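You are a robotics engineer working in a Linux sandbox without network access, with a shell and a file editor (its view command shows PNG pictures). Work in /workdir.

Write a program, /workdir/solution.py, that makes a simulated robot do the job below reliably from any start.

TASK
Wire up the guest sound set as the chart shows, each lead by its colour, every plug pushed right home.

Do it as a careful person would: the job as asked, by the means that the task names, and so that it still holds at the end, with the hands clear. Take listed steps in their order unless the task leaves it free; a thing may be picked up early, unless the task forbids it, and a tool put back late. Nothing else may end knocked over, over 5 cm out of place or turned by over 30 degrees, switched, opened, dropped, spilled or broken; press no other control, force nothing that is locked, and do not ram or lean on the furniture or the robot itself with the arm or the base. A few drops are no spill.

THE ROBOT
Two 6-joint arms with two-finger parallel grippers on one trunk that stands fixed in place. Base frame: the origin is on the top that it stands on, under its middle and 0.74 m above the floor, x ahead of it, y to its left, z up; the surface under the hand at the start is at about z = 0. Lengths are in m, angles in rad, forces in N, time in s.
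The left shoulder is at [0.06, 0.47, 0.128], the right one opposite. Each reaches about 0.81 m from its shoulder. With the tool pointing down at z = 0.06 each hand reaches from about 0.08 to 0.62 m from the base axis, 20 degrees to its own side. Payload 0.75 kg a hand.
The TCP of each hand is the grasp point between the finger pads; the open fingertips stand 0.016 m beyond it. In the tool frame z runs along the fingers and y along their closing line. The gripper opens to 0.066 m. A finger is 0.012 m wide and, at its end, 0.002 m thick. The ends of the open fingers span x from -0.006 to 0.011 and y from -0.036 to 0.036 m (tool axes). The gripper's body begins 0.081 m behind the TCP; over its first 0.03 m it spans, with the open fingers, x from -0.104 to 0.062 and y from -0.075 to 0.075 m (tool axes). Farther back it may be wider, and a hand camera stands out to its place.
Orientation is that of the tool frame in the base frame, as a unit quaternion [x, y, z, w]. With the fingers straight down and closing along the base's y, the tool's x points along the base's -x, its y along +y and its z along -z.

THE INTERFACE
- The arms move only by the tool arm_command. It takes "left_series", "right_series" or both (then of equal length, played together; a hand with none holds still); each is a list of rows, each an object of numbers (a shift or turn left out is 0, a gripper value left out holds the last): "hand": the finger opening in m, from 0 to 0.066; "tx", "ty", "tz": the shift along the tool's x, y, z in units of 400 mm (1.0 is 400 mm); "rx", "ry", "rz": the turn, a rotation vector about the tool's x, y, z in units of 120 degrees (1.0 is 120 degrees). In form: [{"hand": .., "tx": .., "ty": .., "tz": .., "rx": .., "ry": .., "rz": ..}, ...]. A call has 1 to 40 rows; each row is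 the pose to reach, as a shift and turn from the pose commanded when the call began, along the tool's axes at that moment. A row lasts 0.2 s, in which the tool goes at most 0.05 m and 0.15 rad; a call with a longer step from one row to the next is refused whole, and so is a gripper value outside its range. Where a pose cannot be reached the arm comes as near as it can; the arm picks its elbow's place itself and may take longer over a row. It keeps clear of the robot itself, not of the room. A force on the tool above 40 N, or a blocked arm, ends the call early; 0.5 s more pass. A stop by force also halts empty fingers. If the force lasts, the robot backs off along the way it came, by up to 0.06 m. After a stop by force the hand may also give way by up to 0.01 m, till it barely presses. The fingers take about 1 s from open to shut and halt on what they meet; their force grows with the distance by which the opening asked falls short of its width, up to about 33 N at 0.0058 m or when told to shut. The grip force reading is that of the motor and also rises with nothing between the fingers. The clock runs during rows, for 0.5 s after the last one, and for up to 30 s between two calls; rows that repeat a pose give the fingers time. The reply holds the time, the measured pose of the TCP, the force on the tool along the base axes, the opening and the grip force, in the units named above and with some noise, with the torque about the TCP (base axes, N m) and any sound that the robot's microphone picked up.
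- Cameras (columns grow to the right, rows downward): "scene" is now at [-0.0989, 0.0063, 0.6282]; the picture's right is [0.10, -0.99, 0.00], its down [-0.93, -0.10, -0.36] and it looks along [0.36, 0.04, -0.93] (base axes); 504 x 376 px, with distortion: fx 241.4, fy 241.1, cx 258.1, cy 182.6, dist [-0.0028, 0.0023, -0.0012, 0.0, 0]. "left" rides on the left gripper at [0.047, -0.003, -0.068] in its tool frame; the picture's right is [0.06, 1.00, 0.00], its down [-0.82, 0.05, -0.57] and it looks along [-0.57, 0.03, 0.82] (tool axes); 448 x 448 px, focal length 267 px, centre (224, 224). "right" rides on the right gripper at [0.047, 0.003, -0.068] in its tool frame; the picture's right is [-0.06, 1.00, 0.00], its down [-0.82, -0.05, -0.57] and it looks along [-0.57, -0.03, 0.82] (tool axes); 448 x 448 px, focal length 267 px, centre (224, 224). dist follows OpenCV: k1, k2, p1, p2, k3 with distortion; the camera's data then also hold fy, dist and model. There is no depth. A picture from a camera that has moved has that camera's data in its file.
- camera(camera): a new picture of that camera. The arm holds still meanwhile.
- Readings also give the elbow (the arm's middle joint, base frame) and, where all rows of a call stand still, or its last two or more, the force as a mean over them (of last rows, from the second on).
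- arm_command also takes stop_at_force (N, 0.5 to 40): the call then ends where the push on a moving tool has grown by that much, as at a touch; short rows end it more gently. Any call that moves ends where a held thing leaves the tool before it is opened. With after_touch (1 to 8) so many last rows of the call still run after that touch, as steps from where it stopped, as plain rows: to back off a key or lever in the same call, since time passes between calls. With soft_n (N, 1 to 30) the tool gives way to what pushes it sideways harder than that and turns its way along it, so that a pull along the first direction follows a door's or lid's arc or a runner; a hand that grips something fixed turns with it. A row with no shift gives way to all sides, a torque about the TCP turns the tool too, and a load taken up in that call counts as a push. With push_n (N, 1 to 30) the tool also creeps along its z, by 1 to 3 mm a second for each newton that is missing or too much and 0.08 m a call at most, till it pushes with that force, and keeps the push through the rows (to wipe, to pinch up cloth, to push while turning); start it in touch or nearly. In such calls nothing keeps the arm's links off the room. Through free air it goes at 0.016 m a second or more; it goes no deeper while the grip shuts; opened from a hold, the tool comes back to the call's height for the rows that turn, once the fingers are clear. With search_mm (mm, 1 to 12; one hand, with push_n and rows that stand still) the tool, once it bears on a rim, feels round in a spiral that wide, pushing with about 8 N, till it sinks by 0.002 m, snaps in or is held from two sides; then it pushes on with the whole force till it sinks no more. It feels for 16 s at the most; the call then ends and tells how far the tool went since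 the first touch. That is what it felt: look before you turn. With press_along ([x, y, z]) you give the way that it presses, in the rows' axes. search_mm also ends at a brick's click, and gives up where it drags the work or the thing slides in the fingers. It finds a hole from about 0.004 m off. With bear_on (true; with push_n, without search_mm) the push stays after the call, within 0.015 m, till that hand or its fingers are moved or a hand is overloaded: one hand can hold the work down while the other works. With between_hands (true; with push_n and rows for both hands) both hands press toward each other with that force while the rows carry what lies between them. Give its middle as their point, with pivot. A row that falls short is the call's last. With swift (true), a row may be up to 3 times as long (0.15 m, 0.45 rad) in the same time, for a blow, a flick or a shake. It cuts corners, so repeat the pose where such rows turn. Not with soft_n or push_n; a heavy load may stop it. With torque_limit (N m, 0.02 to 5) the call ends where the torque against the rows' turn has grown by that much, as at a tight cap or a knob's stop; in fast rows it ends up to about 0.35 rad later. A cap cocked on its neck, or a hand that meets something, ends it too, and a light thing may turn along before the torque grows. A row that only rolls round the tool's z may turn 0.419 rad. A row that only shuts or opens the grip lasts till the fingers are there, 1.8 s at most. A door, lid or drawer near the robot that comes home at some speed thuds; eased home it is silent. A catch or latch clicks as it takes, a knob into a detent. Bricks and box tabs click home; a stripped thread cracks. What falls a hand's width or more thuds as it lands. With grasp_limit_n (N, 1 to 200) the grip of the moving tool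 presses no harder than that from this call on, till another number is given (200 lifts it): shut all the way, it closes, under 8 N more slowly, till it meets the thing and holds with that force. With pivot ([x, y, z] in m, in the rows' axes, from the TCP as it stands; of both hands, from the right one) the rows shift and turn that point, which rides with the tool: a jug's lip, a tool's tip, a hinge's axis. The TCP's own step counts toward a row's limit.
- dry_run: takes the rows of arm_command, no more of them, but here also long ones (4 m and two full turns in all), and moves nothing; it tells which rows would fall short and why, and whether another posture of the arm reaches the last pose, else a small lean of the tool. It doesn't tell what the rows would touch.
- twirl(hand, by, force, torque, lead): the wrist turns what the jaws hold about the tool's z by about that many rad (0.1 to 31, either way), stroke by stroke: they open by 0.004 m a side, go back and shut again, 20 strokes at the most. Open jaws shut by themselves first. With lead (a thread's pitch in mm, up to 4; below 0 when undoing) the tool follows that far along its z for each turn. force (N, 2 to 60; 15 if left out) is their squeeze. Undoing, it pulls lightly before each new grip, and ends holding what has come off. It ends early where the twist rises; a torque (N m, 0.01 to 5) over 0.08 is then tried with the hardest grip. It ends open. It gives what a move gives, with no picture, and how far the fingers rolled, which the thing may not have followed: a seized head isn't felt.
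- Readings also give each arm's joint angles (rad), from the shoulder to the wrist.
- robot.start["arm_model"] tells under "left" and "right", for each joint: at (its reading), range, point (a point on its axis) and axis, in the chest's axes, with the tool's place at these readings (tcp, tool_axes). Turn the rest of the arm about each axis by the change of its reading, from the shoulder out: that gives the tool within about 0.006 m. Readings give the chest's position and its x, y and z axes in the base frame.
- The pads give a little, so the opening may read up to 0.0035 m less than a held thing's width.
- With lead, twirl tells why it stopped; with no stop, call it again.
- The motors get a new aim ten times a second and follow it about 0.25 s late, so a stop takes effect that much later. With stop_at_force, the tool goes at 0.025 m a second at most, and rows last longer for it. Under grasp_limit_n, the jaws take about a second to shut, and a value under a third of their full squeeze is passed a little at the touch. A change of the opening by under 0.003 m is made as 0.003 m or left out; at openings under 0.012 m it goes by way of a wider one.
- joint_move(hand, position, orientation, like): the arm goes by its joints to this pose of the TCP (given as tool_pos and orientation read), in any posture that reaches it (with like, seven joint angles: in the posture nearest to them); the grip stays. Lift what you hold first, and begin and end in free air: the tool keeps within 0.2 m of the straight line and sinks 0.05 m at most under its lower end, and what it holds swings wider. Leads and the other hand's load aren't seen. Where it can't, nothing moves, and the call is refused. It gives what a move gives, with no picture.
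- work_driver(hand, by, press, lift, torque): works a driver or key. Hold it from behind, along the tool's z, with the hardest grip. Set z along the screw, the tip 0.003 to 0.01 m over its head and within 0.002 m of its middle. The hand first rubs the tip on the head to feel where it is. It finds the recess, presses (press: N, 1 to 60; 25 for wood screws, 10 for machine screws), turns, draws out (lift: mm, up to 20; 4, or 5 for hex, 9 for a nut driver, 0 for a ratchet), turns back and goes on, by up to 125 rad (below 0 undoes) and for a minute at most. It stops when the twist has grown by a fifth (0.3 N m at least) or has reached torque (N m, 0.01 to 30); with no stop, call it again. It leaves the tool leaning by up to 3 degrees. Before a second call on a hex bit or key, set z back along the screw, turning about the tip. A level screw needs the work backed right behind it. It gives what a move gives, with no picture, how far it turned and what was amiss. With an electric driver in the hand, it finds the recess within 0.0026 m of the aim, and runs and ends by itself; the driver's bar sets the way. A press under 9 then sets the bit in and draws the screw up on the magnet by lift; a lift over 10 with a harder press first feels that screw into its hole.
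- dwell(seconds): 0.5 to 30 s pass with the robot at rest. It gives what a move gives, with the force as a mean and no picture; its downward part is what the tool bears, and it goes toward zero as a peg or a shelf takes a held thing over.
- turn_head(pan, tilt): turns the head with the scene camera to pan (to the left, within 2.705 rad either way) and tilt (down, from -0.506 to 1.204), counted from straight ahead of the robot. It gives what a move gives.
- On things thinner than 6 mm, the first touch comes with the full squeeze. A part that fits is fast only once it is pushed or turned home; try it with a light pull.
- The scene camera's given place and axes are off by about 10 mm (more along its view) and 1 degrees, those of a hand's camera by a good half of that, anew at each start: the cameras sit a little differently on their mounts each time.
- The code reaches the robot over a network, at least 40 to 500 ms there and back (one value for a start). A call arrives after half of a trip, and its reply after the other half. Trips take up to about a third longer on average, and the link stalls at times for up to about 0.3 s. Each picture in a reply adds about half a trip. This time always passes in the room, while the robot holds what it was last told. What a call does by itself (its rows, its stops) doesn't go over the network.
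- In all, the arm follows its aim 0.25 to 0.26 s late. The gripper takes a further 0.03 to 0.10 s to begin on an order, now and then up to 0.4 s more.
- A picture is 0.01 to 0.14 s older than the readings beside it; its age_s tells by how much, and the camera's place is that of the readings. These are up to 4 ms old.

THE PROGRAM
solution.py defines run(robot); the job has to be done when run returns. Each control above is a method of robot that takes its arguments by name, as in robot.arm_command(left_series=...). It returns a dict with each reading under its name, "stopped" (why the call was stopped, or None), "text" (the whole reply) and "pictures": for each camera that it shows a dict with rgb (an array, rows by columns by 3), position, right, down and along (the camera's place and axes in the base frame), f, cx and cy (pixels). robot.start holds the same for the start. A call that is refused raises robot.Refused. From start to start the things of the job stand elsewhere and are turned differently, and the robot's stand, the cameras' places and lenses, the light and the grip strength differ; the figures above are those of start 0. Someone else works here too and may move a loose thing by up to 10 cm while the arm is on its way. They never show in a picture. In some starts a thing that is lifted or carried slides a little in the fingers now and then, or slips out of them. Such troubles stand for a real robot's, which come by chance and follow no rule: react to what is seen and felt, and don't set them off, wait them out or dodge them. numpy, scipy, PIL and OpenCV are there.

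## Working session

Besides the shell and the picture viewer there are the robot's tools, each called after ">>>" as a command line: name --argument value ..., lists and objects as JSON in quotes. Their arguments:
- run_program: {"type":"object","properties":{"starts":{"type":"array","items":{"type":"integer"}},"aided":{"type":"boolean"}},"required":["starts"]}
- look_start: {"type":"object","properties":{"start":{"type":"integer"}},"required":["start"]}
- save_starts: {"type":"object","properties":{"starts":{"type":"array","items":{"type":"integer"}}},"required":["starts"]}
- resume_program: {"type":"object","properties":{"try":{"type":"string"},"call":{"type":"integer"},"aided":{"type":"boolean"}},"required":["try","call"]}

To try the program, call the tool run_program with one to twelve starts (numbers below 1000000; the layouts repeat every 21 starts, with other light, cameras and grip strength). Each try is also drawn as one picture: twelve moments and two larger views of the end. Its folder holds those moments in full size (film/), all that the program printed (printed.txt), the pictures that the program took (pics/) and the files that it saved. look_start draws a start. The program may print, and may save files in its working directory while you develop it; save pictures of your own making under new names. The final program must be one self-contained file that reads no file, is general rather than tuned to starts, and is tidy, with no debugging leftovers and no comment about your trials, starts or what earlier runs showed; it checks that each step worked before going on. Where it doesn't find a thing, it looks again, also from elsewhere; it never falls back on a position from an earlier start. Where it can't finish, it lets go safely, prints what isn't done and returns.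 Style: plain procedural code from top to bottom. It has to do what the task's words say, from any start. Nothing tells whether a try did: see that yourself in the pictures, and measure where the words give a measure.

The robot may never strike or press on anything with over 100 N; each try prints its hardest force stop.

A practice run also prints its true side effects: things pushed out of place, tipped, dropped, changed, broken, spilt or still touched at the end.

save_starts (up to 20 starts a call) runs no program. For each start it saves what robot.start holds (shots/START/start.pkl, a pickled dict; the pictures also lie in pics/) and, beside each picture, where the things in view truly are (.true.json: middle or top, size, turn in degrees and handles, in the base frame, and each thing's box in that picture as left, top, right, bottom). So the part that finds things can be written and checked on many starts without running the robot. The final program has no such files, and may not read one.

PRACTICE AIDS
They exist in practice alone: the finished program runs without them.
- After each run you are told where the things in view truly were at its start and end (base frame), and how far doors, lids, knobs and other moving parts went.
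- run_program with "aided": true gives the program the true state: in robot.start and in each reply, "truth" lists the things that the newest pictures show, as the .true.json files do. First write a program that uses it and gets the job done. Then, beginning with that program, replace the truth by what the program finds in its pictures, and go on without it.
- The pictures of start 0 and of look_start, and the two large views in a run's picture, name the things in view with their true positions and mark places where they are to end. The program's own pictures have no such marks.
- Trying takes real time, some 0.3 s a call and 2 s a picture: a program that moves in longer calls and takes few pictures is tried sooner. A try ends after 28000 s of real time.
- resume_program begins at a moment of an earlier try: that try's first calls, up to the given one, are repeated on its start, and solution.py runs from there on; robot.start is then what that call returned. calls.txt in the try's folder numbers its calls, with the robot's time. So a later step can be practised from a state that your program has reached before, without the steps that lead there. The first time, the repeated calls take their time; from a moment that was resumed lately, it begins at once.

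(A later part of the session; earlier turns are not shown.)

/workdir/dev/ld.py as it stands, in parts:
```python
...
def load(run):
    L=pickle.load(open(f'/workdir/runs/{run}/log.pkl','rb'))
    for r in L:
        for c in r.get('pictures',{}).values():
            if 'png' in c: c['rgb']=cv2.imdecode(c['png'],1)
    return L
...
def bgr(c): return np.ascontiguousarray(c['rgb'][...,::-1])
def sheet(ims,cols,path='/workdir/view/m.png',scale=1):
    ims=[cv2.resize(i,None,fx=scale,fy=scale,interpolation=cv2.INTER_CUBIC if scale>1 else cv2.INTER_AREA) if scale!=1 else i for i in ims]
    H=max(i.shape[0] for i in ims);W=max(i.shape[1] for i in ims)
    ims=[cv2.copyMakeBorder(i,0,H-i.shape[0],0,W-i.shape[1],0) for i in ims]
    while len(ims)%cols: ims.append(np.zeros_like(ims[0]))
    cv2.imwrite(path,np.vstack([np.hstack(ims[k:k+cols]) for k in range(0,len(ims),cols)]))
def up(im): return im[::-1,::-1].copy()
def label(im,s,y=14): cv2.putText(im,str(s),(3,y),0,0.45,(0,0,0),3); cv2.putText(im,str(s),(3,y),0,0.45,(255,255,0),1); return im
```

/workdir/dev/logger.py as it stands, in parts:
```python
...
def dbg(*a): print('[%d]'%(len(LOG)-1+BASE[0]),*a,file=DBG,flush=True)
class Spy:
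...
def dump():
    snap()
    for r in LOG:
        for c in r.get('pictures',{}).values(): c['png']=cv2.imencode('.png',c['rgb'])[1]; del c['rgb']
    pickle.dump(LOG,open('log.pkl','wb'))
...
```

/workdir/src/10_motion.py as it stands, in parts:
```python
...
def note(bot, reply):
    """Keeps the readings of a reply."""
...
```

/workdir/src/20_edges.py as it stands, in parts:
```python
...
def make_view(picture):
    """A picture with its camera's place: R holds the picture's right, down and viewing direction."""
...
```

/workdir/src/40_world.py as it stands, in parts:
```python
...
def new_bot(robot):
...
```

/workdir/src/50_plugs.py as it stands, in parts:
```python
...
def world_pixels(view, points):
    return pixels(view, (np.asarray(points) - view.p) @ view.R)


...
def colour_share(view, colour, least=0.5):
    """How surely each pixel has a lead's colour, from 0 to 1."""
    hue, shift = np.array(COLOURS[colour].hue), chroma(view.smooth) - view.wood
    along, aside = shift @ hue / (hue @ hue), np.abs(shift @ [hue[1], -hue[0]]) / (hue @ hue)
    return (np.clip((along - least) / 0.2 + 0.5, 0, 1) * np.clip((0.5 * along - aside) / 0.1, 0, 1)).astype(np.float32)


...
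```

```bash
cd /workdir && cat dev/logger.py dev/x8.py dev/x12.py dev/c.py dev/mk.sh dev/show.py dev/replay.py dev/ld.py dev/base.py; ls runs | tail -30
```

```text
import pickle, time, traceback, functools, copy
BOT=[]; BASE=[0]
np.set_printoptions(precision=1, suppress=True, linewidth=200)
LOG=[]; DBG=open('dbg.txt','w')
def dbg(*a): print('[%d]'%(len(LOG)-1+BASE[0]),*a,file=DBG,flush=True)
class Spy:
    def __init__(s,robot):
        s._r=robot; s.Refused=robot.Refused; s.truth=robot.start.get('truth'); s.n=0
        s.start={k:v for k,v in robot.start.items() if k!='truth'}; LOG.append(dict(robot.start,call='start'))
    def __getattr__(s,name):
        if name.startswith('__'): raise AttributeError(name)
        def f(**kw):
            snap(); s.n+=1
            r=getattr(s._r,name)(**kw); LOG.append(dict(r,call=name,args=kw,n=s.n+BASE[0]))
            if 'truth' in r: s.truth=r['truth']
            if r.get('stopped'): dbg('STOP',r['stopped'][:110])
            if r.get('heard'): dbg('HEARD',r['heard'])
            for l in r.get('text','').split('\n'):
                if 'lean' in l or 'short' in l: dbg('TEXT',l[:160])
            return r
        return f
def snap():
    if not BOT: return
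    b=BOT[0]; o=b.overview
    if o is not None and not hasattr(o,'small'): o.small=dict(png=cv2.imencode('.png',o.rgb.astype('u1'))[1],hid=cv2.imencode('.png',o.hidden.astype('u1'))[1],**{k:getattr(o,k) for k in('f','centre','p','R','wood')})
    memo={id(b.robot):None}
    if o is not None: memo[id(o)]=o.small
    LOG[-1]['bot']=copy.deepcopy(b,memo)
def dump():
    snap()
    for r in LOG:
        for c in r.get('pictures',{}).values(): c['png']=cv2.imencode('.png',c['rgb'])[1]; del c['rgb']
    pickle.dump(LOG,open('log.pkl','wb'))
def keep(view,tag):
    r=[r for r in LOG if r.get('pictures')][-1]; r['tag']=(r.get('tag','')+' '+tag).strip(); r['view']={k:v for k,v in vars(view).items() if k in('report','plug_report','p','R','wood')}
def hook(name,after=None,before=None):
    if name not in globals(): return
    f=globals()[name]
    def g(*a,**k):
        if before: before(*a,**k)
        try: r=f(*a,**k)
        except Trouble as e: dbg('TROUBLE in',name,e); raise
        if after: after(r,*a,**k)
        return r
    globals()[name]=g
def _box(r,bot,arm,view,box,*a,**k):
    keep(view,box.name[:6]+('' if r else ' FAIL')); view.box_ok=r
    if arm.held is None or not r: dbg('see_box',box.name,r,view.report[:3],'%.1f'%view.report[3],bot.state[box.slots]*[1000,1000,57.3])
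hook('see_box',_box)
hook('fit_plug',lambda r,view,colour,*a,**k:keep(view,'%s %d/%d'%(colour,*view.plug_report[:2])))
hook('seat',before=lambda bot,arm,box:dbg('SEAT',box.name))
hook('press',lambda r,bot,arm,along,force,*a,**k:dbg(' press',force,arm.p*1000,arm.force))
hook('travel',lambda r,*a,**k: r is None and dbg('NO ROUTE')); hook('survey')
def _tr(bot,name):
    return [(np.array(t['centre'])*1000,t.get('yaw'),t.get('tilt')) for t in (bot.robot.truth or []) if t['name']==name]
def _held(arm):
    c=arm.held[1].T@(PAD-arm.held[0]); return 'st %.1f dep %.1f tilt %.1f yaw %.1f roll %.1f gap %.1f'%(c[0]*1e3,-c[2]*1e3,np.degrees(np.arcsin(arm.held[1][2,0])),np.degrees(arm.held[1][1,0]),np.degrees(arm.held[1][1,2]),arm.gap*1e3)
def _pose(p): return 'None' if p is None else '%s h%.0f p%.0f'%(p[0]*1000,np.degrees(heading_of(p[1][:,0])),np.degrees(p[1][2,0]))
hook('find_plugs',lambda r,*a,**k:dbg(' find',[('%.2f'%s,_pose(p)) for s,p in r]))
hook('seek',lambda r,bot,arm,job:dbg('SEEK',job.colour,job.box.name,_pose(r)))
hook('fit_lying',lambda r,view,*a:dbg('  lying',_pose(r),view.plug_report[:2]))
hook('plan_grasp',lambda r,bot,arm,kind,pose,cords:dbg('  grasp st %.0f spare %.0f tilt %.0f lean %.0f floor %.1f turn %.0f cords %d'%(r.station*1e3,r.spare*1e3,np.degrees(r.tilt),np.degrees(r.lean),r.floor*1e3,r.turn,len(cords))))
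hook('settle',lambda r,bot,arm,pose,*a:dbg('  settled',(tool_pose(bot,arm)[0]-pose[0])*1000,arm.force))
hook('close_on',lambda r,bot,arm,*a:dbg('  closed',_held(arm)))
hook('grab',lambda r,bot,arm,*a:dbg('  HELD',_held(arm),holds_well(arm)))
hook('put_down',lambda r,*a:dbg('PUT DOWN',_pose(r)))
def _watch(r,bot,arm,job):
    v=[x for x in LOG if x.get('view')][-1]['view']
    dbg('  watch tip',tip_of(bot,arm,job)*1000,np.degrees(turn_of(socket_pose(bot,job.box,job.y)[1].T@held_pose(bot,arm)[1])),_held(arm),v['plug_report'][:2],v['report'][:3],'F',arm.force)
hook('watch',_watch)
hook('press',lambda r,bot,arm,*a,**k: arm.held is not None and dbg('     tip',tip_of(bot,arm,arm.job)*1000,np.degrees(turn_of(socket_pose(bot,arm.job.box,arm.job.y)[1].T@held_pose(bot,arm)[1]))))
def _insp(r,bot,arm,job):
    s=socket_pose(bot,job.box,job.y)[0]*1000; T=[t for t in _tr(bot,job.colour+' plug') if np.linalg.norm(t[0]-s)<50]
    dbg('INSPECT',job.colour,job.box.name,job.inside,'out %.1f'%(job.out*1e3),[x for x in LOG if x.get('view')][-1]['view']['plug_report'][:2],T,_tr(bot,job.box.name))
hook('inspect',_insp)
for n in ('take','bring','insert','see_held'): hook(n)
def _state(bot,arm,job):
    p,R=held_pose(bot,arm); s,S=socket_pose(bot,job.box,job.y); pad=S.T@(p-.018*R[:,0]-s)
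    return 'tip %s pad %s rot %s F %s'%(tip_of(bot,arm,job)*1e3,pad[1:]*1e3,np.degrees(turn_of(S.T@R)),arm.force)
hook('step_to',lambda r,bot,arm,job,depth,aside=0,harder=0: depth>-.0005 and dbg('    step','B' if harder else ' ',_state(bot,arm,job)))
hook('relax',lambda r,bot,arm:dbg('  relaxed',arm.force))
hook('steer'); hook('thrust',lambda r,*a:dbg('  THRUST',r))
hook('new_bot',lambda r,*a:BOT.append(r))
def snapshot(robot,run,call):
    import os
    f='/workdir/runs/%s/bot%d.pkl'%(run,call)
    if os.path.exists(f): bot=pickle.load(open(f,'rb'))
    else:
        bot=[r for r in pickle.load(open('/workdir/runs/%s/log.pkl'%run,'rb')) if r.get('n')==call][0]['bot']; o=bot.overview
        if o is not None:
            rgb=cv2.imdecode(o['png'],1).astype('f4'); bot.overview=SimpleNamespace(rgb=rgb,smooth=cv2.GaussianBlur(rgb,(0,0),.7),hidden=cv2.imdecode(o['hid'],0).astype('f4'),**{k:o[k] for k in('f','centre','p','R','wood')})
    bot.robot=robot; note(bot,robot.start); BOT.append(bot); BASE[0]=call; return bot
def run(robot):
    robot=Spy(robot)
    try:
        bot=new_bot(robot); prepare(bot)
        for colour,ends in (('red',(('mic preamp',0),('audio interface',1))),('yellow',(('jingle player',0),('audio interface',0))),('blue',(('headphone amp',0),('audio interface',2))),('purple',(('field recorder',0),('audio interface',3)))):
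            for bn,k in ends:
                b=bot.boxes[bn]; bot.jobs.append(SimpleNamespace(colour=colour,box=b,y=b.sockets[k][1],kind=KINDS[b.sockets[k][2]],inside=False,arm=bot.arms['left' if colour in('red','yellow') else 'right']))
        for job in bot.jobs:
            arm=job.arm
            for o in bot.arms.values():
                if o is not arm: park(bot,o)
            try:
                survey(bot,arm,job.box,job.y); take(bot,arm,job); insert(bot,arm,job); inspect(bot,arm,job)
            except Trouble as e:
                dbg('FAILED',e)
                if arm.held is not None: put_down(bot,arm)
        for o in bot.arms.values(): park(bot,o)
        scene_view(bot)
    finally: dump()
def shove(bot,arm,job):
    s,S=socket_pose(bot,job.box,job.y); pose=(s-job.out*S[:,0],S)
    R=tool_axes(heading_of(S[:,0]),np.radians(20)); goal=(pose[0]-.0385*S[:,0]+.0045*R[:,2]-R@PAD,R)
    travel(bot,arm,[backed_off(goal,.015)],.02,.002); settle(bot,arm,goal)
    p,R=tool_pose(bot,arm); arm.job,arm.held=job,(R.T@(pose[0]-p)*[1,0,1],R.T@pose[1])
    set_grip(bot,arm,0); dbg('gap',arm.gap,_held(arm)); look(bot,arm)
    thrust(bot,arm,job,job.kind.pin+.006,33,np.zeros(2)); look(bot,arm); relax(bot,arm); let_go(bot,arm)
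def run(robot):
    robot=Spy(robot); bot=snapshot(robot,'015_start12',142); BASE[0]=319; arm=bot.arms['left']; job=arm.job; job.roll=0; arm.held=arm.job=None; job.inside=True
    try:
        inspect(bot,arm,job); shove(bot,arm,job); inspect(bot,arm,job)
    finally: dump(); print(open('dbg.txt').read())
CALL=306; OFFS=[(1.2,0),(0,1),(0,-1)]
#!/bin/bash
cd /workdir; cat src/[0-9]*.py dev/logger.py "$@" > solution.py; python3 -m py_compile solution.py && rm -rf __pycache__
# usage: show.py run cols scale [crop x0 y0 x1 y1 (upright)] -- indices/tags
exec(open('/workdir/dev/base.py').read())
run,cols,sc=sys.argv[1],int(sys.argv[2]),float(sys.argv[3]); rest=sys.argv[4:]; crop=None
if rest and rest[0]=='crop': crop=list(map(int,rest[1:5])); rest=rest[5:]
L=[r for r in load(run) if r.get('pictures') and r['call']=='camera']
if not rest: print([(r['n'],r.get('tag','')) for r in L]); sys.exit()
want=[]
for a in rest:
    if '-' in a and a.replace('-','').isdigit(): lo,hi=map(int,a.split('-')); want+=[r for r in L if lo<=r['n']<=hi]
    elif a.isdigit(): want+=[r for r in L if r['n']==int(a)]
    else: want+=[r for r in L if r.get('tag','').startswith(a)]
ims=[]
for r in want:
    (cam,c),=r['pictures'].items(); v=make_view(c); im=cv2.resize(np.clip(255*(bgr(c)/255)**.8,0,255).astype('u1'),None,fx=sc,fy=sc,interpolation=cv2.INTER_CUBIC if sc>1 else cv2.INTER_AREA)
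    V=r.get('view',{})
    if 'report' in V:
        for p,col in zip(V['report'][4],[(0,255,255),(0,0,255),(0,255,0)]): draw(im,v,p,col,sc)
    if 'plug_report' in V: draw(im,v,V['plug_report'][4][0],(255,255,0),sc)
    if cam!='scene':
        im=up(im)
        if crop: im=im[int(crop[1]*sc):int(crop[3]*sc),int(crop[0]*sc):int(crop[2]*sc)].copy()
    ims.append(label(im,'%d %s'%(r['n'],r.get('tag',''))))
sheet(ims,cols)
# replay.py run call... : feeds a run's log to the program that made it and saves the bot's state as it stood after these calls
import sys,os,copy,pickle; sys.path.insert(0,'/workdir/dev')
from ld import load
run=sys.argv[1]; want=set(map(int,sys.argv[2:])); L=load(run); os.makedirs('/tmp/rp',exist_ok=True); os.chdir('/tmp/rp')
G={}; exec(open(f'/workdir/runs/{run}/solution.py').read(),G)
nb=G['new_bot']; B=[]
G['new_bot']=lambda r:(B.append(nb(r)),B[0])[1]; G['dump']=lambda:0
class R:
    Refused=Exception; start=L[0]; n=0
    def __getattr__(s,name):
        def f(**k):
            if s.n in want:
                b=B[0]; r=b.robot; b.robot=None; pickle.dump(b,open(f'/workdir/runs/{run}/bot{s.n}.pkl','wb')); b.robot=r
            if s.n>=max(want): os._exit(0)
            s.n+=1; assert L[s.n]['call']==name,(s.n,name); return L[s.n]
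        return f
G['run'](R())
import pickle,cv2,numpy as np,glob
def load(run):
    L=pickle.load(open(f'/workdir/runs/{run}/log.pkl','rb'))
    for r in L:
        for c in r.get('pictures',{}).values():
            if 'png' in c: c['rgb']=cv2.imdecode(c['png'],1)
    return L
def pics(L):
    out=[]; last={}
    for r in L:
        last={**last,**r}
        for n,c in r.get('pictures',{}).items():
            out.append(dict(c,cam=n,tag=r.get('tag',''),truth=r.get('truth'),read=last,n=r.get('n',0)))
    return out
def bgr(c): return np.ascontiguousarray(c['rgb'][...,::-1])
def sheet(ims,cols,path='/workdir/view/m.png',scale=1):
    ims=[cv2.resize(i,None,fx=scale,fy=scale,interpolation=cv2.INTER_CUBIC if scale>1 else cv2.INTER_AREA) if scale!=1 else i for i in ims]
    H=max(i.shape[0] for i in ims);W=max(i.shape[1] for i in ims)
    ims=[cv2.copyMakeBorder(i,0,H-i.shape[0],0,W-i.shape[1],0) for i in ims]
    while len(ims)%cols: ims.append(np.zeros_like(ims[0]))
    cv2.imwrite(path,np.vstack([np.hstack(ims[k:k+cols]) for k in range(0,len(ims),cols)]))
def up(im): return im[::-1,::-1].copy()
def label(im,s,y=14): cv2.putText(im,str(s),(3,y),0,0.45,(0,0,0),3); cv2.putText(im,str(s),(3,y),0,0.45,(255,255,0),1); return im
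import sys,glob; sys.path.insert(0,'/workdir/dev')
from ld import *
exec(''.join(open(f).read() for f in sorted(glob.glob('/workdir/src/[0-9]*.py'))))
from scipy.optimize import least_squares
np.set_printoptions(precision=2,suppress=True,linewidth=200)
def draw(im,view,part,col=(0,255,255),sc=1):
    pts,_,valid=part
    for u in pixels(view,pts[valid]):
        if np.all(np.abs(u)<2000): cv2.circle(im,(int(round((u[0]+.5)*sc*16-8)),int(round((u[1]+.5)*sc*16-8))),12,col,-1,cv2.LINE_AA,4)
    return im
def fakebot(L):
    bot=SimpleNamespace(robot=SimpleNamespace(start=L[0]),arms={}); bot.arms={n:new_arm(bot,n) for n in('left','right')}; note(bot,L[0]); return bot
002_start1
003_start0
004_start0
005_start0
006_start0
007_start0
007_start7
008_start12
008_start4
008_start9
009_start0
010_start0
011_start0
012_start0
013_start12
013_start15
013_start4
014_start12
014_start15
014_start4
015_start12
016_start12
017_start12
018_start12
019_start12
020_start12
```

View /workdir/start0/pics/000_scene.png

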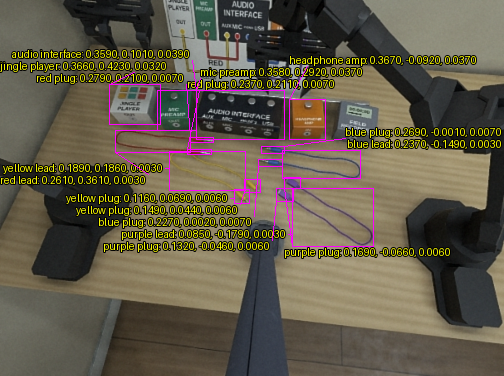

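```bash
cd /workdir && grep -n -E "SEEK|grasp|HELD|PUT|FAILED|TROUBLE|STOP|INSPECT|THRUST" runs/015_start12/dbg.txt | cut -c1-200; python3 dev/show.py 015_start12 1 1 | tr ')' '\n' | tail -60 | tr '\n' ' '
```

```text
37:[61] SEEK red mic preamp [284.5  40.9   4.7] h-76 p-0
38:[61]   grasp st -19 spare 10 tilt 15 lean 0 floor 0.7 turn 0 cords 0
40:[63]   grasp st -19 spare 10 tilt 15 lean 0 floor 0.7 turn 0 cords 0
44:[71]   HELD st -16.1 dep 5.3 tilt 14.1 yaw 1.0 roll -0.0 gap 12.6 True
63:[92] INSPECT red mic preamp True out 9.2 (66, 66) [(array([315., 212.,  30.]), -90.0, 91)] [(array([379., 211.,  37.]), -91.0, 0)]
67:[96] SEEK red audio interface [227.8 120.5   5.4] h-62 p-1
68:[96]   grasp st -19 spare 14 tilt 15 lean 0 floor 0.7 turn 0 cords 0
70:[98]   grasp st -19 spare 14 tilt 15 lean 0 floor 0.7 turn 0 cords 0
74:[106]   HELD st -17.7 dep 6.1 tilt 14.6 yaw 0.5 roll 0.0 gap 12.4 True
91:[121] STOP stopped in row 4 (left hand): the arm was blocked; the commanded pose is now the measured one
97:[127] INSPECT red audio interface True out 21.6 (54, 61) [(array([305.,  46.,  28.]), -93.0, 94)] [(array([381.,  14.,  39.]), -90.0, 0)]
102:[131] SEEK yellow jingle player [174.2 106.6   4.3] h-70 p-2
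103:[131]   grasp st -19 spare 14 tilt 15 lean 0 floor 0.7 turn 0 cords 0
105:[133]   grasp st -19 spare 14 tilt 15 lean 0 floor 0.7 turn 0 cords 268
109:[140]   HELD st -17.7 dep 5.0 tilt 14.9 yaw -0.2 roll 0.0 gap 10.4 True
127:[163] INSPECT yellow jingle player True out 5.1 (66, 66) [(array([311., 335.,  29.]), -89.0, 91)] [(array([380., 335.,  32.]), -90.0, 0)]
131:[167] SEEK yellow audio interface [130.1  86.9   4.3] h-57 p0
132:[167]   grasp st -19 spare 14 tilt 15 lean 0 floor 0.7 turn 0 cords 0
134:[169]   grasp st -19 spare 14 tilt 15 lean 0 floor 0.7 turn 0 cords 0
138:[175]   HELD st -18.2 dep 4.8 tilt 14.9 yaw 0.2 roll 0.0 gap 10.4 True
148:[191] TROUBLE in watch the audio interface is not where it was
149:[191] TROUBLE in insert the audio interface is not where it was
150:[191] FAILED the audio interface is not where it was
151:[195] PUT DOWN [255.6 128.1   5.9] h-0 p0
156:[200] SEEK blue headphone amp [ 276.2 -152.1    3.1] h77 p-2
157:[200]   grasp st -19 spare 14 tilt 15 lean 0 floor 0.7 turn 0 cords 0
159:[202]   grasp st -19 spare 14 tilt 15 lean 0 floor 0.7 turn 0 cords 0
163:[208]   HELD st -17.7 dep 4.8 tilt 13.9 yaw -0.8 roll -0.0 gap 12.4 True
179:[226] INSPECT blue headphone amp True out 10.7 (65, 65) [(array([ 312., -180.,   30.]), -89.0, 91)] [(array([ 378., -179.,   37.]), -89.0, 0)]
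183:[230] SEEK blue audio interface [ 248.6 -123.8    2.5] h40 p-1
184:[230]   grasp st -19 spare 14 tilt 15 lean 0 floor 0.7 turn 0 cords 0
186:[232]   grasp st -19 spare 14 tilt 15 lean 0 floor 0.7 turn 0 cords 0
190:[240]   HELD st -18.3 dep 4.2 tilt 13.0 yaw -0.3 roll -0.0 gap 12.4 True
210:[264] STOP stopped in row 6 (right hand): the arm was blocked; the commanded pose is now the measured one
216:[270] INSPECT blue audio interface True out 22.9 (51, 65) [(array([304., -17.,  27.]), -87.0, 95)] [(array([381.,  14.,  39.]), -90.0, 0)]
221:[274] SEEK purple field recorder [137.7 -43.9   2.6] h86 p0
222:[274]   grasp st -19 spare 14 tilt 15 lean 0 floor 0.7 turn 0 cords 0
224:[276]   grasp st -23 spare 14 tilt 3 lean 0 floor 4.2 turn 0 cords 248
228:[284]   HELD st -25.5 dep -0.1 tilt 2.6 yaw -1.3 roll 0.5 gap 17.2 False
229:[285] STOP stopped in row 4 (right hand): the force on the tool passed its limit at 40 N (the readings are from after the
230:[285] TROUBLE in travel the right arm was stopped on its way
231:[285] TROUBLE in put_down the right arm was stopped on its way
232:[285] TROUBLE in take the right arm was stopped on its way
233:[285] FAILED the right arm was stopped on its way
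234:[289] PUT DOWN [164.8 -92.1   5.6] h90 p0
239:[294] SEEK purple audio interface [175.  -85.    1.9] h78 p1
240:[294]   grasp st -19 spare 14 tilt 15 lean 0 floor 0.7 turn 0 cords 0
242:[296]   grasp st -19 spare 14 tilt 15 lean 0 floor 0.7 turn 0 cords 287
246:[304]   HELD st -19.4 dep 2.3 tilt 15.3 yaw -1.1 roll -0.3 gap 16.8 True
261:[324] INSPECT purple audio interface True out 0.3 (44, 44) [(array([315., -72.,  30.]), -88.0, 90)] [(array([381.,  14.,  39.]), -90.0, 0)]
, (165, 'audio' , (167, 'yellow 65/65' , (169, 'yellow 66/66' , (171, 'yellow 66/66' , (175, 'yellow 35/35' , (177, 'yellow 35/35 audio' , (179, 'yellow 35/35 audio' , (181, 'yellow 35/35 audio' , (183, 'yellow 35/35 audio' , (185, 'yellow 35/35 audio' , (187, 'yellow 35/35 audio' , (189, 'yellow 35/35 audio' , (191, 'yellow 37/37 audio  FAIL audio  FAIL' , (198, 'headph' , (200, 'blue 66/66 blue 66/66' , (202, 'blue 66/66' , (204, 'blue 63/64' , (208, 'blue 36/36' , (210, 'blue 37/37 headph' , (212, 'blue 37/37 headph' , (214, 'blue 37/37 headph' , (216, 'blue 37/37 headph' , (222, '' , (226, 'headph blue 65/65' , (228, 'audio' , (230, 'blue 66/66' , (232, 'blue 65/65' , (234, 'blue 62/62' , (240, 'blue 37/37' , (242, 'blue 37/37 audio' , (244, 'blue 37/37 audio' , (246, 'blue 37/37 audio' , (248, 'blue 37/37 audio' , (250, 'blue 37/37 audio' , (252, 'blue 37/37 audio' , (254, 'blue 37/37 audio' , (256, 'blue 37/37 audio' , (258, 'blue 37/37 audio' , (266, '' , (270, 'audio blue 51/65' , (272, 'field' , (274, 'purple 53/61 purple 46/61' , (276, 'purple 56/62' , (278, 'purple 55/62' , (284, 'purple 37/40' , (292, 'audio' , (294, 'purple 45/45 purple 53/61' , (296, 'purple 54/62' , (298, 'purple 54/62' , (304, 'purple 39/40' , (306, 'purple 40/40 audio' , (308, 'purple 40/40 audio' , (310, 'purple 39/40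 audio' , (312, 'purple 39/40 audio' , (314, 'purple 39/40 audio' , (316, 'purple 39/41 audio' , (320, '' , (324, 'audio purple 44/44' , (326, '' ] 
```

```bash
cd /workdir && cat > /tmp/t1.py <<'E'
exec(open('/workdir/dev/base.py').read())
L=load('015_start12')
ims=[]
for n in (133,276,296):
    r=[r for r in L if r.get('n')==n][0]; (cam,c),=r['pictures'].items(); v=make_view(c); v.wood=r['view']['wood']
    print(n,v.wood)
    im=bgr(c); sh=np.dstack([colour_share(v,k) for k in('blue','yellow','red')]); sh=np.maximum(sh,colour_share(v,'purple')[...,None]*np.array([1,0,1]))
    ims+=[up(im),up((sh*255).astype('u1'))]
sheet([ims[i] for i in (0,2,4,1,3,5)],3)
E
python3 /tmp/t1.py
```

```text
133 [ 0.16 -0.26]
276 [ 0.14 -0.25]
296 [ 0.14 -0.25]
```

View /workdir/view/m.png

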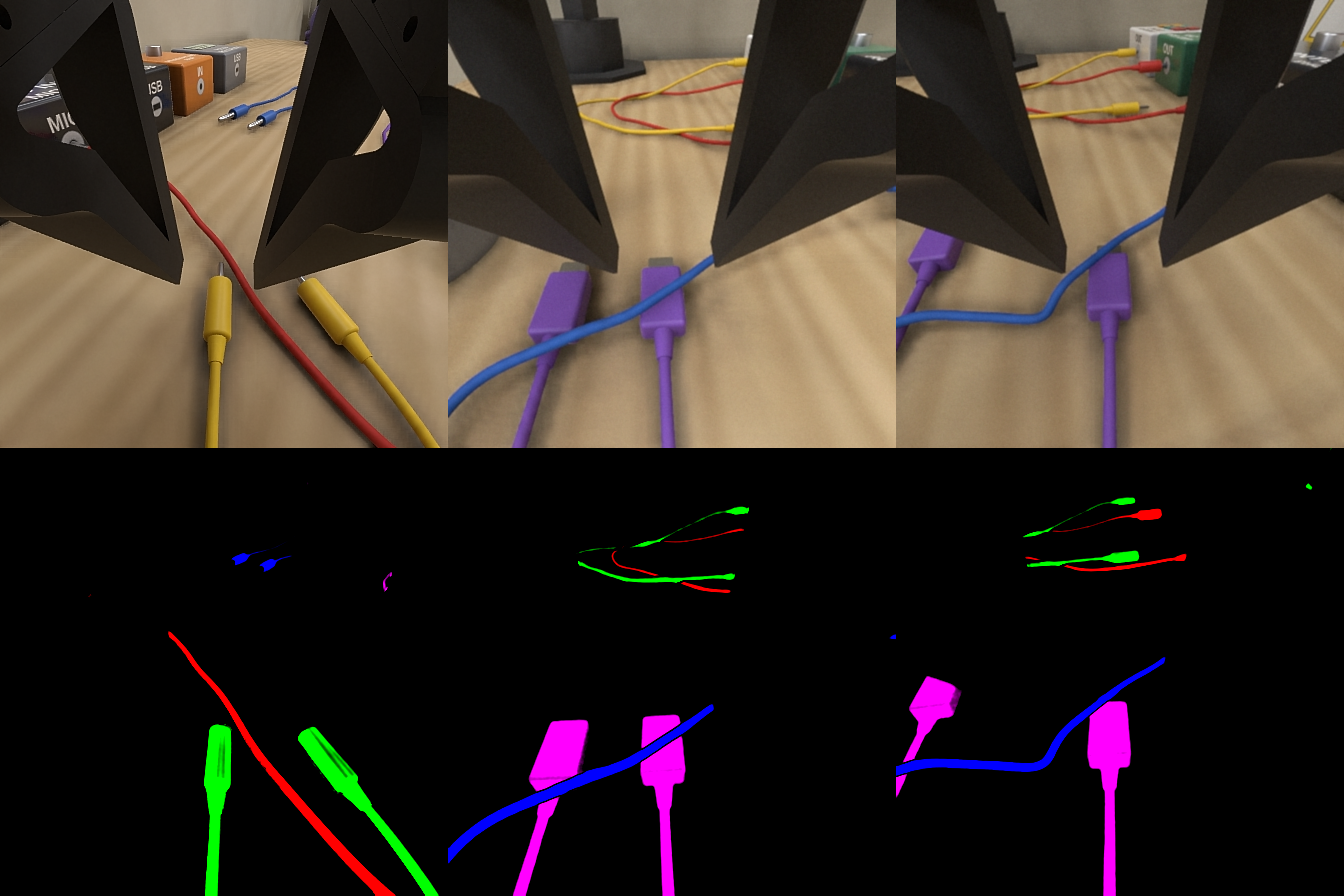

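```bash
cd /workdir && cat > /tmp/t1.py <<'E'
exec(open('/workdir/dev/base.py').read())
L=load('015_start12')
for r in L:
    if 277<=r.get('n',0)<=290:
        print(r['n'],r['call'],len(r['args'].get('right_series',[])),np.array(r.get('right_tool_pos',[]))*1000,r.get('right_contact_force'),r.get('right_finger_gap'),r.get('right_joint angles'),r.get('stopped'))
r=[r for r in L if r.get('n')==285][0]
for row in r['args']['right_series']: print(np.array([row[k] for k in('tx','ty','tz')])*400,np.array([row[k] for k in('rx','ry','rz')])*120)
print(r['text'])
E
python3 /tmp/t1.py; python3 dev/show.py 015_start12 3 1 278 284 292
```

```text
277 arm_command 4 [140.7 -73.4  31.9] [-0.1, -2.8, 2.7] 0.032 [1.353, 0.311, 0.0, 1.84, 0.042, 0.965, -0.143] None
278 camera 0 [] None None None None
279 arm_command 2 [140.5 -67.9  24.2] [0.4, -6.1, 3.3] 0.032 [1.358, 0.337, 0.0, 1.829, 0.04, 0.946, -0.138] None
280 arm_command 2 [141.4 -65.9  21.3] [-0.5, 3.9, 4.6] 0.032 [1.356, 0.339, 0.0, 1.838, 0.04, 0.918, -0.141] None
281 arm_command 2 [141.2 -70.1  22.2] [1.9, 5.5, -1.9] 0.032 [1.356, 0.335, 0.0, 1.84, 0.037, 0.939, -0.138] None
282 arm_command 1 [140.4 -71.6  22.9] [0.9, 3.7, 0.5] 0.0172 [1.36, 0.333, 0.0, 1.84, 0.031, 0.946, -0.129] None
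283 arm_command 9 [ 135.2 -115.5   47.9] [-0.8, -0.1, -4.0] 0.0172 [1.346, 0.169, 0.0, 1.99, 0.037, 0.965, -0.148] None
284 camera 0 [] None None None None
285 arm_command 6 [ 145.3 -116.    58.2] [0.3, 0.0, 0.3] 0.0172 [1.314, 0.154, 0.0, 1.97, 0.044, 0.998, -0.222] stopped in row 4 (right hand): the force on the tool passed its limit at 40 N (the readings are from after the stop); the commanded pose is now the measured one
286 arm_command 4 [ 169.9 -116.    33.3] [0.4, 0.8, 2.9] 0.0172 [1.243, 0.218, 0.0, 1.977, 0.061, 0.929, -0.354] None
287 arm_command 3 [ 169.7 -116.7   22.7] [-0.2, 0.7, 3.1] 0.0172 [1.243, 0.237, 0.0, 1.991, 0.063, 0.892, -0.356] None
288 arm_command 1 [ 169.8 -117.7   22.1] [-0.8, -0.4, 2.3] 0.0264 [1.243, 0.239, 0.0, 1.993, 0.063, 0.895, -0.356] None
289 arm_command 3 [ 169.6 -119.5   41.9] [0.6, -0.6, -4.2] 0.0264 [1.243, 0.197, 0.0, 1.972, 0.056, 0.963, -0.353] None
290 arm_command 19 [278.1 -75.   97.8] [-3.0, -6.2, -1.0] 0.0602 [1.108, 0.349, 0.0, 1.538, -0.101, 1.22, 1.162] None
[ -0.36   0.42 -11.76] [-0.03 -0.01 -0.05]
[ -0.13 -16.65  -4.73] [-0.78  0.84 -2.5 ]
[ -1.45 -34.38  -5.16] [-1.18  0.55 -5.11]
[ -1.45 -34.38  -5.16] [-1.18  0.55 -5.11]
[  3.03 -34.64  23.35] [-1.21  0.98 -4.96]
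[  3.03 -34.64  23.35] [-1.21  0.98 -4.96]
time: 510.1
left_tool_pos: [0.3066, 0.4172, 0.2598]
left_orientation: [-0.035, 0.999, -0.019, 0.003]
left_contact_force: [0.4, -0.8, -0.5]
left_moment: [0.01, 0.03, 0.02]
left_finger_gap: 0.0404
left_gripper_force: 0.0
left_joint angles: [0.182, -0.358, 0.0, 1.831, 0.037, 1.655, 0.255]
left_elbow: [0.011, 0.4789, 0.43]
right_tool_pos: [0.1453, -0.116, 0.0582]
right_orientation: [-0.686, 0.727, 0.02, -0.001]
right_contact_force: [0.3, 0.0, 0.3]
right_moment: [0.01, -0.02, 0.04]
right_finger_gap: 0.0172
right_gripper_force: 30.4
right_joint angles: [1.314, 0.154, 0.0, 1.97, 0.044, 0.998, -0.222]
right_elbow: [0.0872, -0.3689, 0.4148]
right joints allow a turn about the tool's z of: [3.142, -2.793]
chest position: [0.0, 0.0001, 0.1279]
chest axes: [[1.0, 0.0, 0.0], [0.0, 1.0, 0.0], [0.0, 0.0, 1.0]]
head pan, tilt: [0.002, 1.079]
stops so far: 3, the hardest at 40 N
stopped in row 4 (right hand): the force on the tool passed its limit at 40 N (the readings are from after the stop); the commanded pose is now the measured one
```

View /workdir/view/m.png

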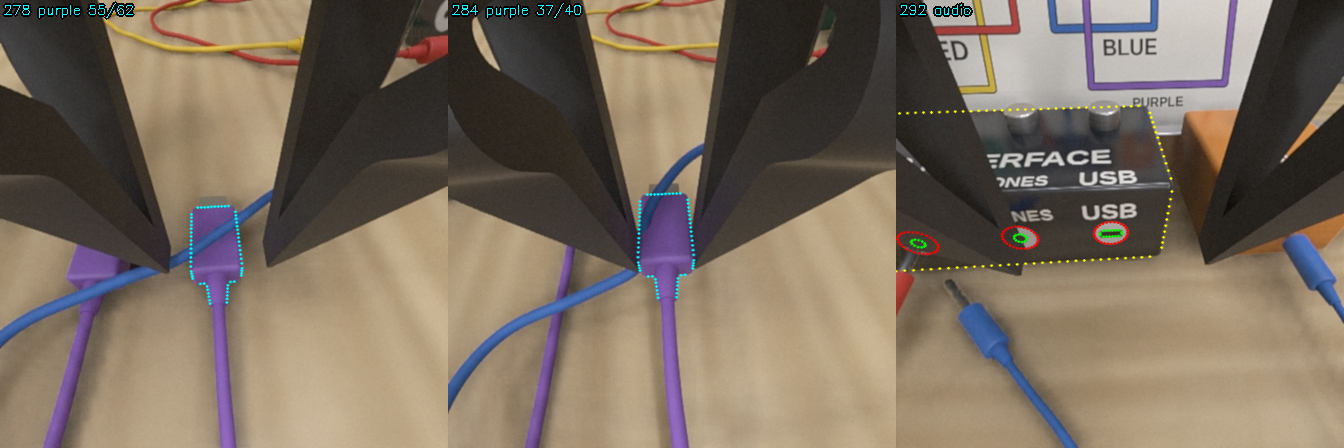

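```bash
cd /workdir && cat > dev/x13.py <<'E'
def run(robot):
    robot=Spy(robot); bot=new_bot(robot); BASE[0]=284; arm=bot.arms['right']
    try:
        robot.camera(camera='scene')
        for k in range(4):
            r=note(bot,robot.arm_command(right_series=[{'ty':-.01/.4,'tz':-.001/.4}]*2)); dbg(arm.p*1e3,arm.force,arm.gap)
            robot.camera(camera='right')
        robot.camera(camera='scene')
    finally: dump(); print(open('dbg.txt').read())
E
dev/mk.sh dev/x13.py
```

```text
(no output)
```

>>> resume_program --try "015_start12" --call 284 --aided true

```text
start 12: the program ran to its end; ended at 517 s after 10 calls; force stops 0; side effects: none; picture: runs/021_start12/film.png
truly, at the start (base frame, m): yellow lead middle [0.129, 0.25, 0.003]; yellow plug middle [0.134, 0.106, 0.006], turned -170.0 degrees; yellow plug middle [0.175, 0.113, 0.006], turned -170.0 degrees; red lead middle [0.231, 0.188, 0.003]; red plug middle [0.248, 0.038, 0.007], turned -166.0 degrees; red plug middle [0.288, 0.048, 0.007], turned -165.0 degrees; blue lead middle [0.217, -0.299, 0.003]; blue plug middle [0.23, -0.148, 0.007], turned -13.0 degrees; blue plug middle [0.272, -0.157, 0.007], turned -13.0 degrees; purple lead middle [0.107, -0.198, 0.003]; purple plug middle [0.096, -0.057, 0.006], turned -4.0 degrees; purple plug middle [0.138, -0.061, 0.006], turned -4.0 degrees; mic preamp middle [0.322, 0.21, 0.037], turned -88.0 degrees; headphone amp middle [0.359, -0.178, 0.037], turned -99.0 degrees; audio interface middle [0.379, 0.014, 0.039], turned -90.0 degrees; field recorder middle [0.346, -0.313, 0.031], turned -108.0 degrees
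truly, at the end (base frame, m): yellow lead middle [0.152, 0.231, 0.008]; yellow plug middle [0.248, 0.126, 0.006], turned -90.0 degrees; yellow plug middle [0.311, 0.335, 0.029], turned -89.0 degrees; red lead middle [0.186, 0.182, 0.01]; red plug middle [0.305, 0.046, 0.028], turned -93.0 degrees; red plug middle [0.315, 0.212, 0.03], turned -91.0 degrees; blue lead middle [0.154, -0.117, 0.012]; blue plug middle [0.274, 0.007, 0.007], turned -66.0 degrees; purple lead middle [0.091, -0.206, 0.003]; purple plug middle [0.095, -0.054, 0.006], turned -6.0 degrees; purple plug middle [0.143, -0.088, 0.006], turned -5.0 degrees; headphone amp middle [0.378, -0.179, 0.037], turned -89.0 degrees; audio interface middle [0.381, 0.014, 0.039], turned -90.0 degrees; jingle player middle [0.38, 0.335, 0.032], turned -90.0 degrees; field recorder middle [0.381, -0.322, 0.031], turned -90.0 degrees; mic preamp middle [0.379, 0.211, 0.037], turned -91.0 degrees
[286] STOP stopped in row 2 (right hand): the held thing left the tool; the commanded pose is now the measured one
[286] [ 146.  -117.3   49.6] [ 1.2 -1.2  0.9] 0.0
[288] [ 153.1 -120.2   49.7] [-1.  -2.5 -1.2] 0.0
[290] [ 162.7 -122.5   50.3] [-2.3 -4.2 -1.5] 0.0
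[292] [ 172.3 -123.6   52. ] [-2.  -3.6  0. ] 0.0
```

```bash
cd /workdir && cat > /tmp/t2.py <<'E'
exec(open('/workdir/dev/base.py').read())
ims=[]
for s in map(int,sys.argv[1:]):
    st=pickle.load(open(f'shots/{s}/start.pkl','rb')); c=st['pictures']['scene']; v=make_view(c)
    x,y=np.meshgrid(np.arange(.44,.04,-.0013),np.arange(.46,-.40,-.0013),indexing='ij')
    uv=world_pixels(v,np.dstack([x,y,0*x+.004])).astype('f4')
    im=cv2.remap(bgr(c),uv[...,0],uv[...,1],cv2.INTER_CUBIC); im=np.clip(im.astype('f4')*(150/np.median(im[...,2])),0,255).astype('u1')
    ims.append(label(im,s))
sheet(ims,2)
E
python3 /tmp/t2.py 0 1 5 6 9 13 14 18
```

```text
(no output)
```

View /workdir/view/m.png

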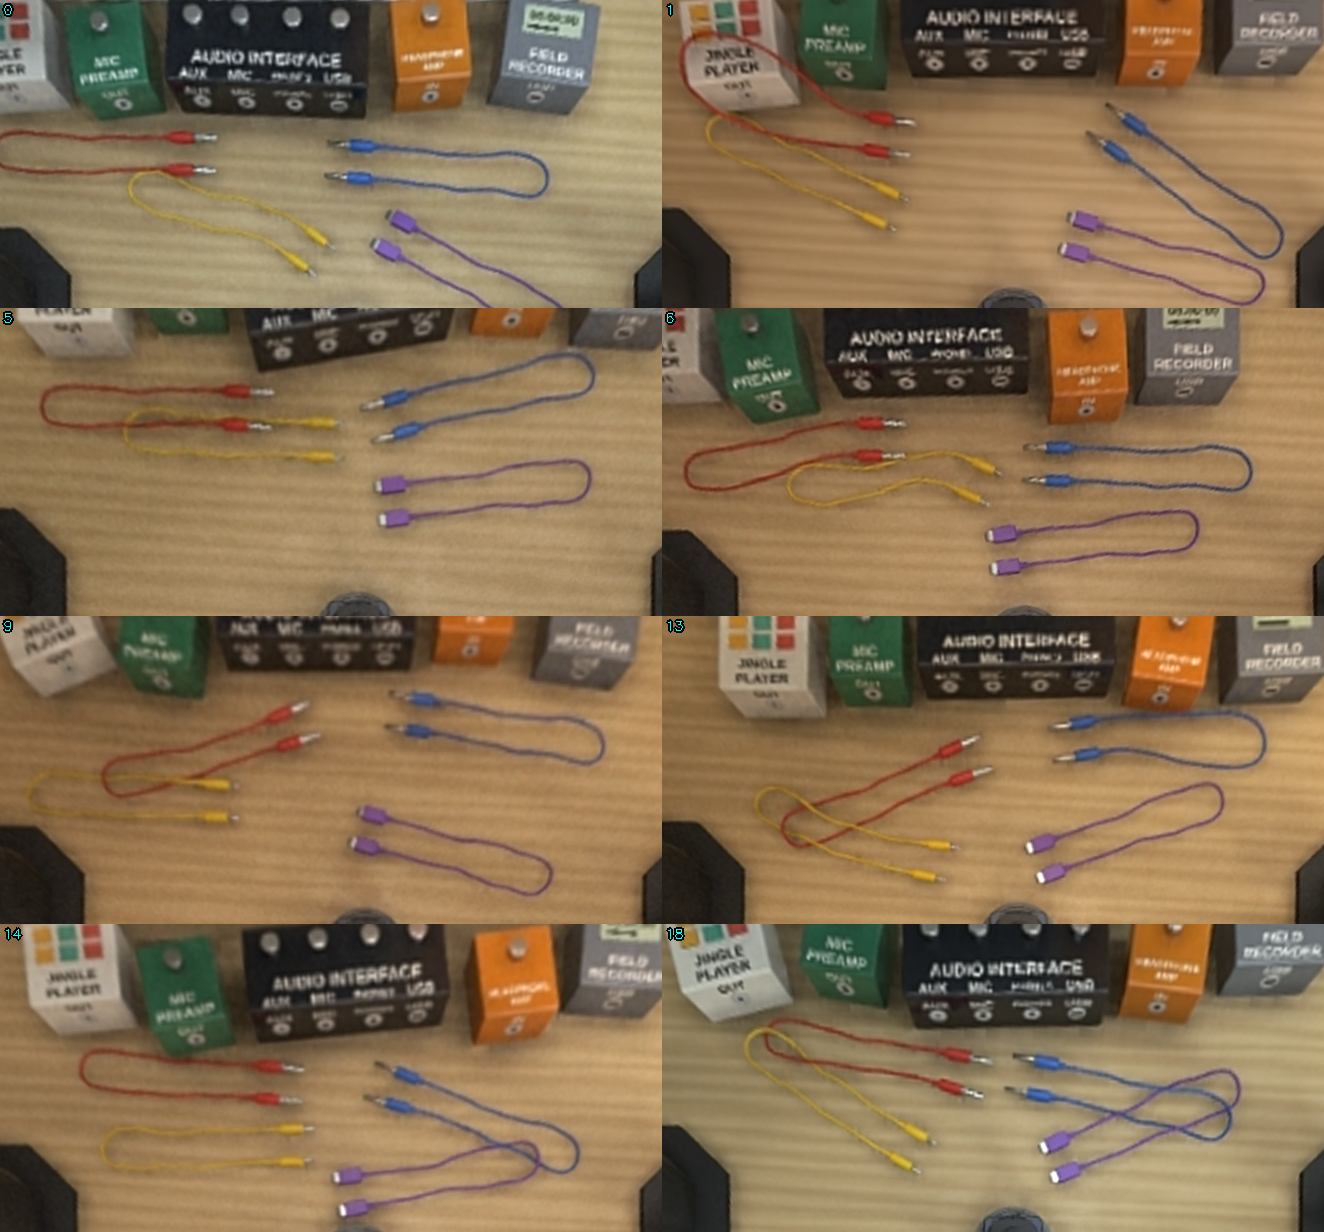

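```bash
cd /workdir && cat > /tmp/t3.py <<'E'
exec(open('/workdir/dev/base.py').read())
ims=[]
for run in ('014_start12','014_start4','014_start15','008_start9','007_start7','012_start0'):
    L=load(run); R=[r for r in L if r['call']=='camera' and 'scene' in r.get('pictures',{})]
    if not R: print(run,'none'); continue
    r=R[0]; c=r['pictures']['scene']; print(run,c['along'])
    ims.append(label(cv2.resize(bgr(c)[:150,100:400],None,fx=2.2,fy=2.2,interpolation=cv2.INTER_CUBIC),run))
sheet(ims,2)
E
python3 /tmp/t3.py; python3 - <<'E'
import json,glob
for s in (0,4,9,12):
    T=json.load(open(glob.glob(f'/workdir/shots/{s}/**/*scene*.true.json',recursive=True)[0]))
    T=T if isinstance(T,list) else T.get('things',T)
    print(s,[(t['name'],t.get('centre'),t.get('size'),t.get('yaw')) for t in T if 'plug' not in t['name'] and 'lead' not in t['name']])
E
```

```text
014_start12 [ 0.47 -0.   -0.88]
014_start4 [ 0.47 -0.   -0.88]
014_start15 [ 0.47 -0.   -0.88]
008_start9 [ 0.34  0.52 -0.78]
0 [('mic preamp', [0.358, 0.292, 0.037], [0.09, 0.1, 0.074], -83.0), ('jingle player', [0.366, 0.423, 0.032], [0.11, 0.1, 0.063], -87.0), ('headphone amp', [0.367, -0.092, 0.037], [0.09, 0.1, 0.074], -85.0), ('audio interface', [0.359, 0.101, 0.039], [0.24, 0.1, 0.078], -92.0)]
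4 [('headphone amp', [0.34, -0.186, 0.037], [0.09, 0.1, 0.074], -99.0), ('audio interface', [0.38, 0.01, 0.039], [0.24, 0.1, 0.078], -90.0), ('wiring chart', [0.536, -0.045, 0.139], [0.42, 0.17, 0.277], -91.0), ('mic preamp', [0.37, 0.199, 0.037], [0.09, 0.1, 0.074], -90.0)]
9 [('mic preamp', [0.386, 0.25, 0.037], [0.09, 0.1, 0.074], -97.0), ('jingle player', [0.4, 0.393, 0.032], [0.11, 0.1, 0.063], -67.0), ('headphone amp', [0.428, -0.134, 0.037], [0.09, 0.1, 0.074], -92.0), ('audio interface', [0.418, 0.06, 0.039], [0.24, 0.1, 0.078], -90.0)]
12 [('mic preamp', [0.322, 0.21, 0.037], [0.09, 0.1, 0.074], -88.0), ('headphone amp', [0.359, -0.178, 0.037], [0.09, 0.1, 0.074], -99.0), ('audio interface', [0.379, 0.014, 0.039], [0.24, 0.1, 0.078], -90.0), ('field recorder', [0.346, -0.313, 0.031], [0.11, 0.1, 0.061], -108.0)]Traceback (most recent call last):
  File "/tmp/t3.py", line 4, in <module>
    L=load(run); R=[r for r in L if r['call']=='camera' and 'scene' in r.get('pictures',{})]
                                    ~^^^^^^^^
KeyError: 'call'
```

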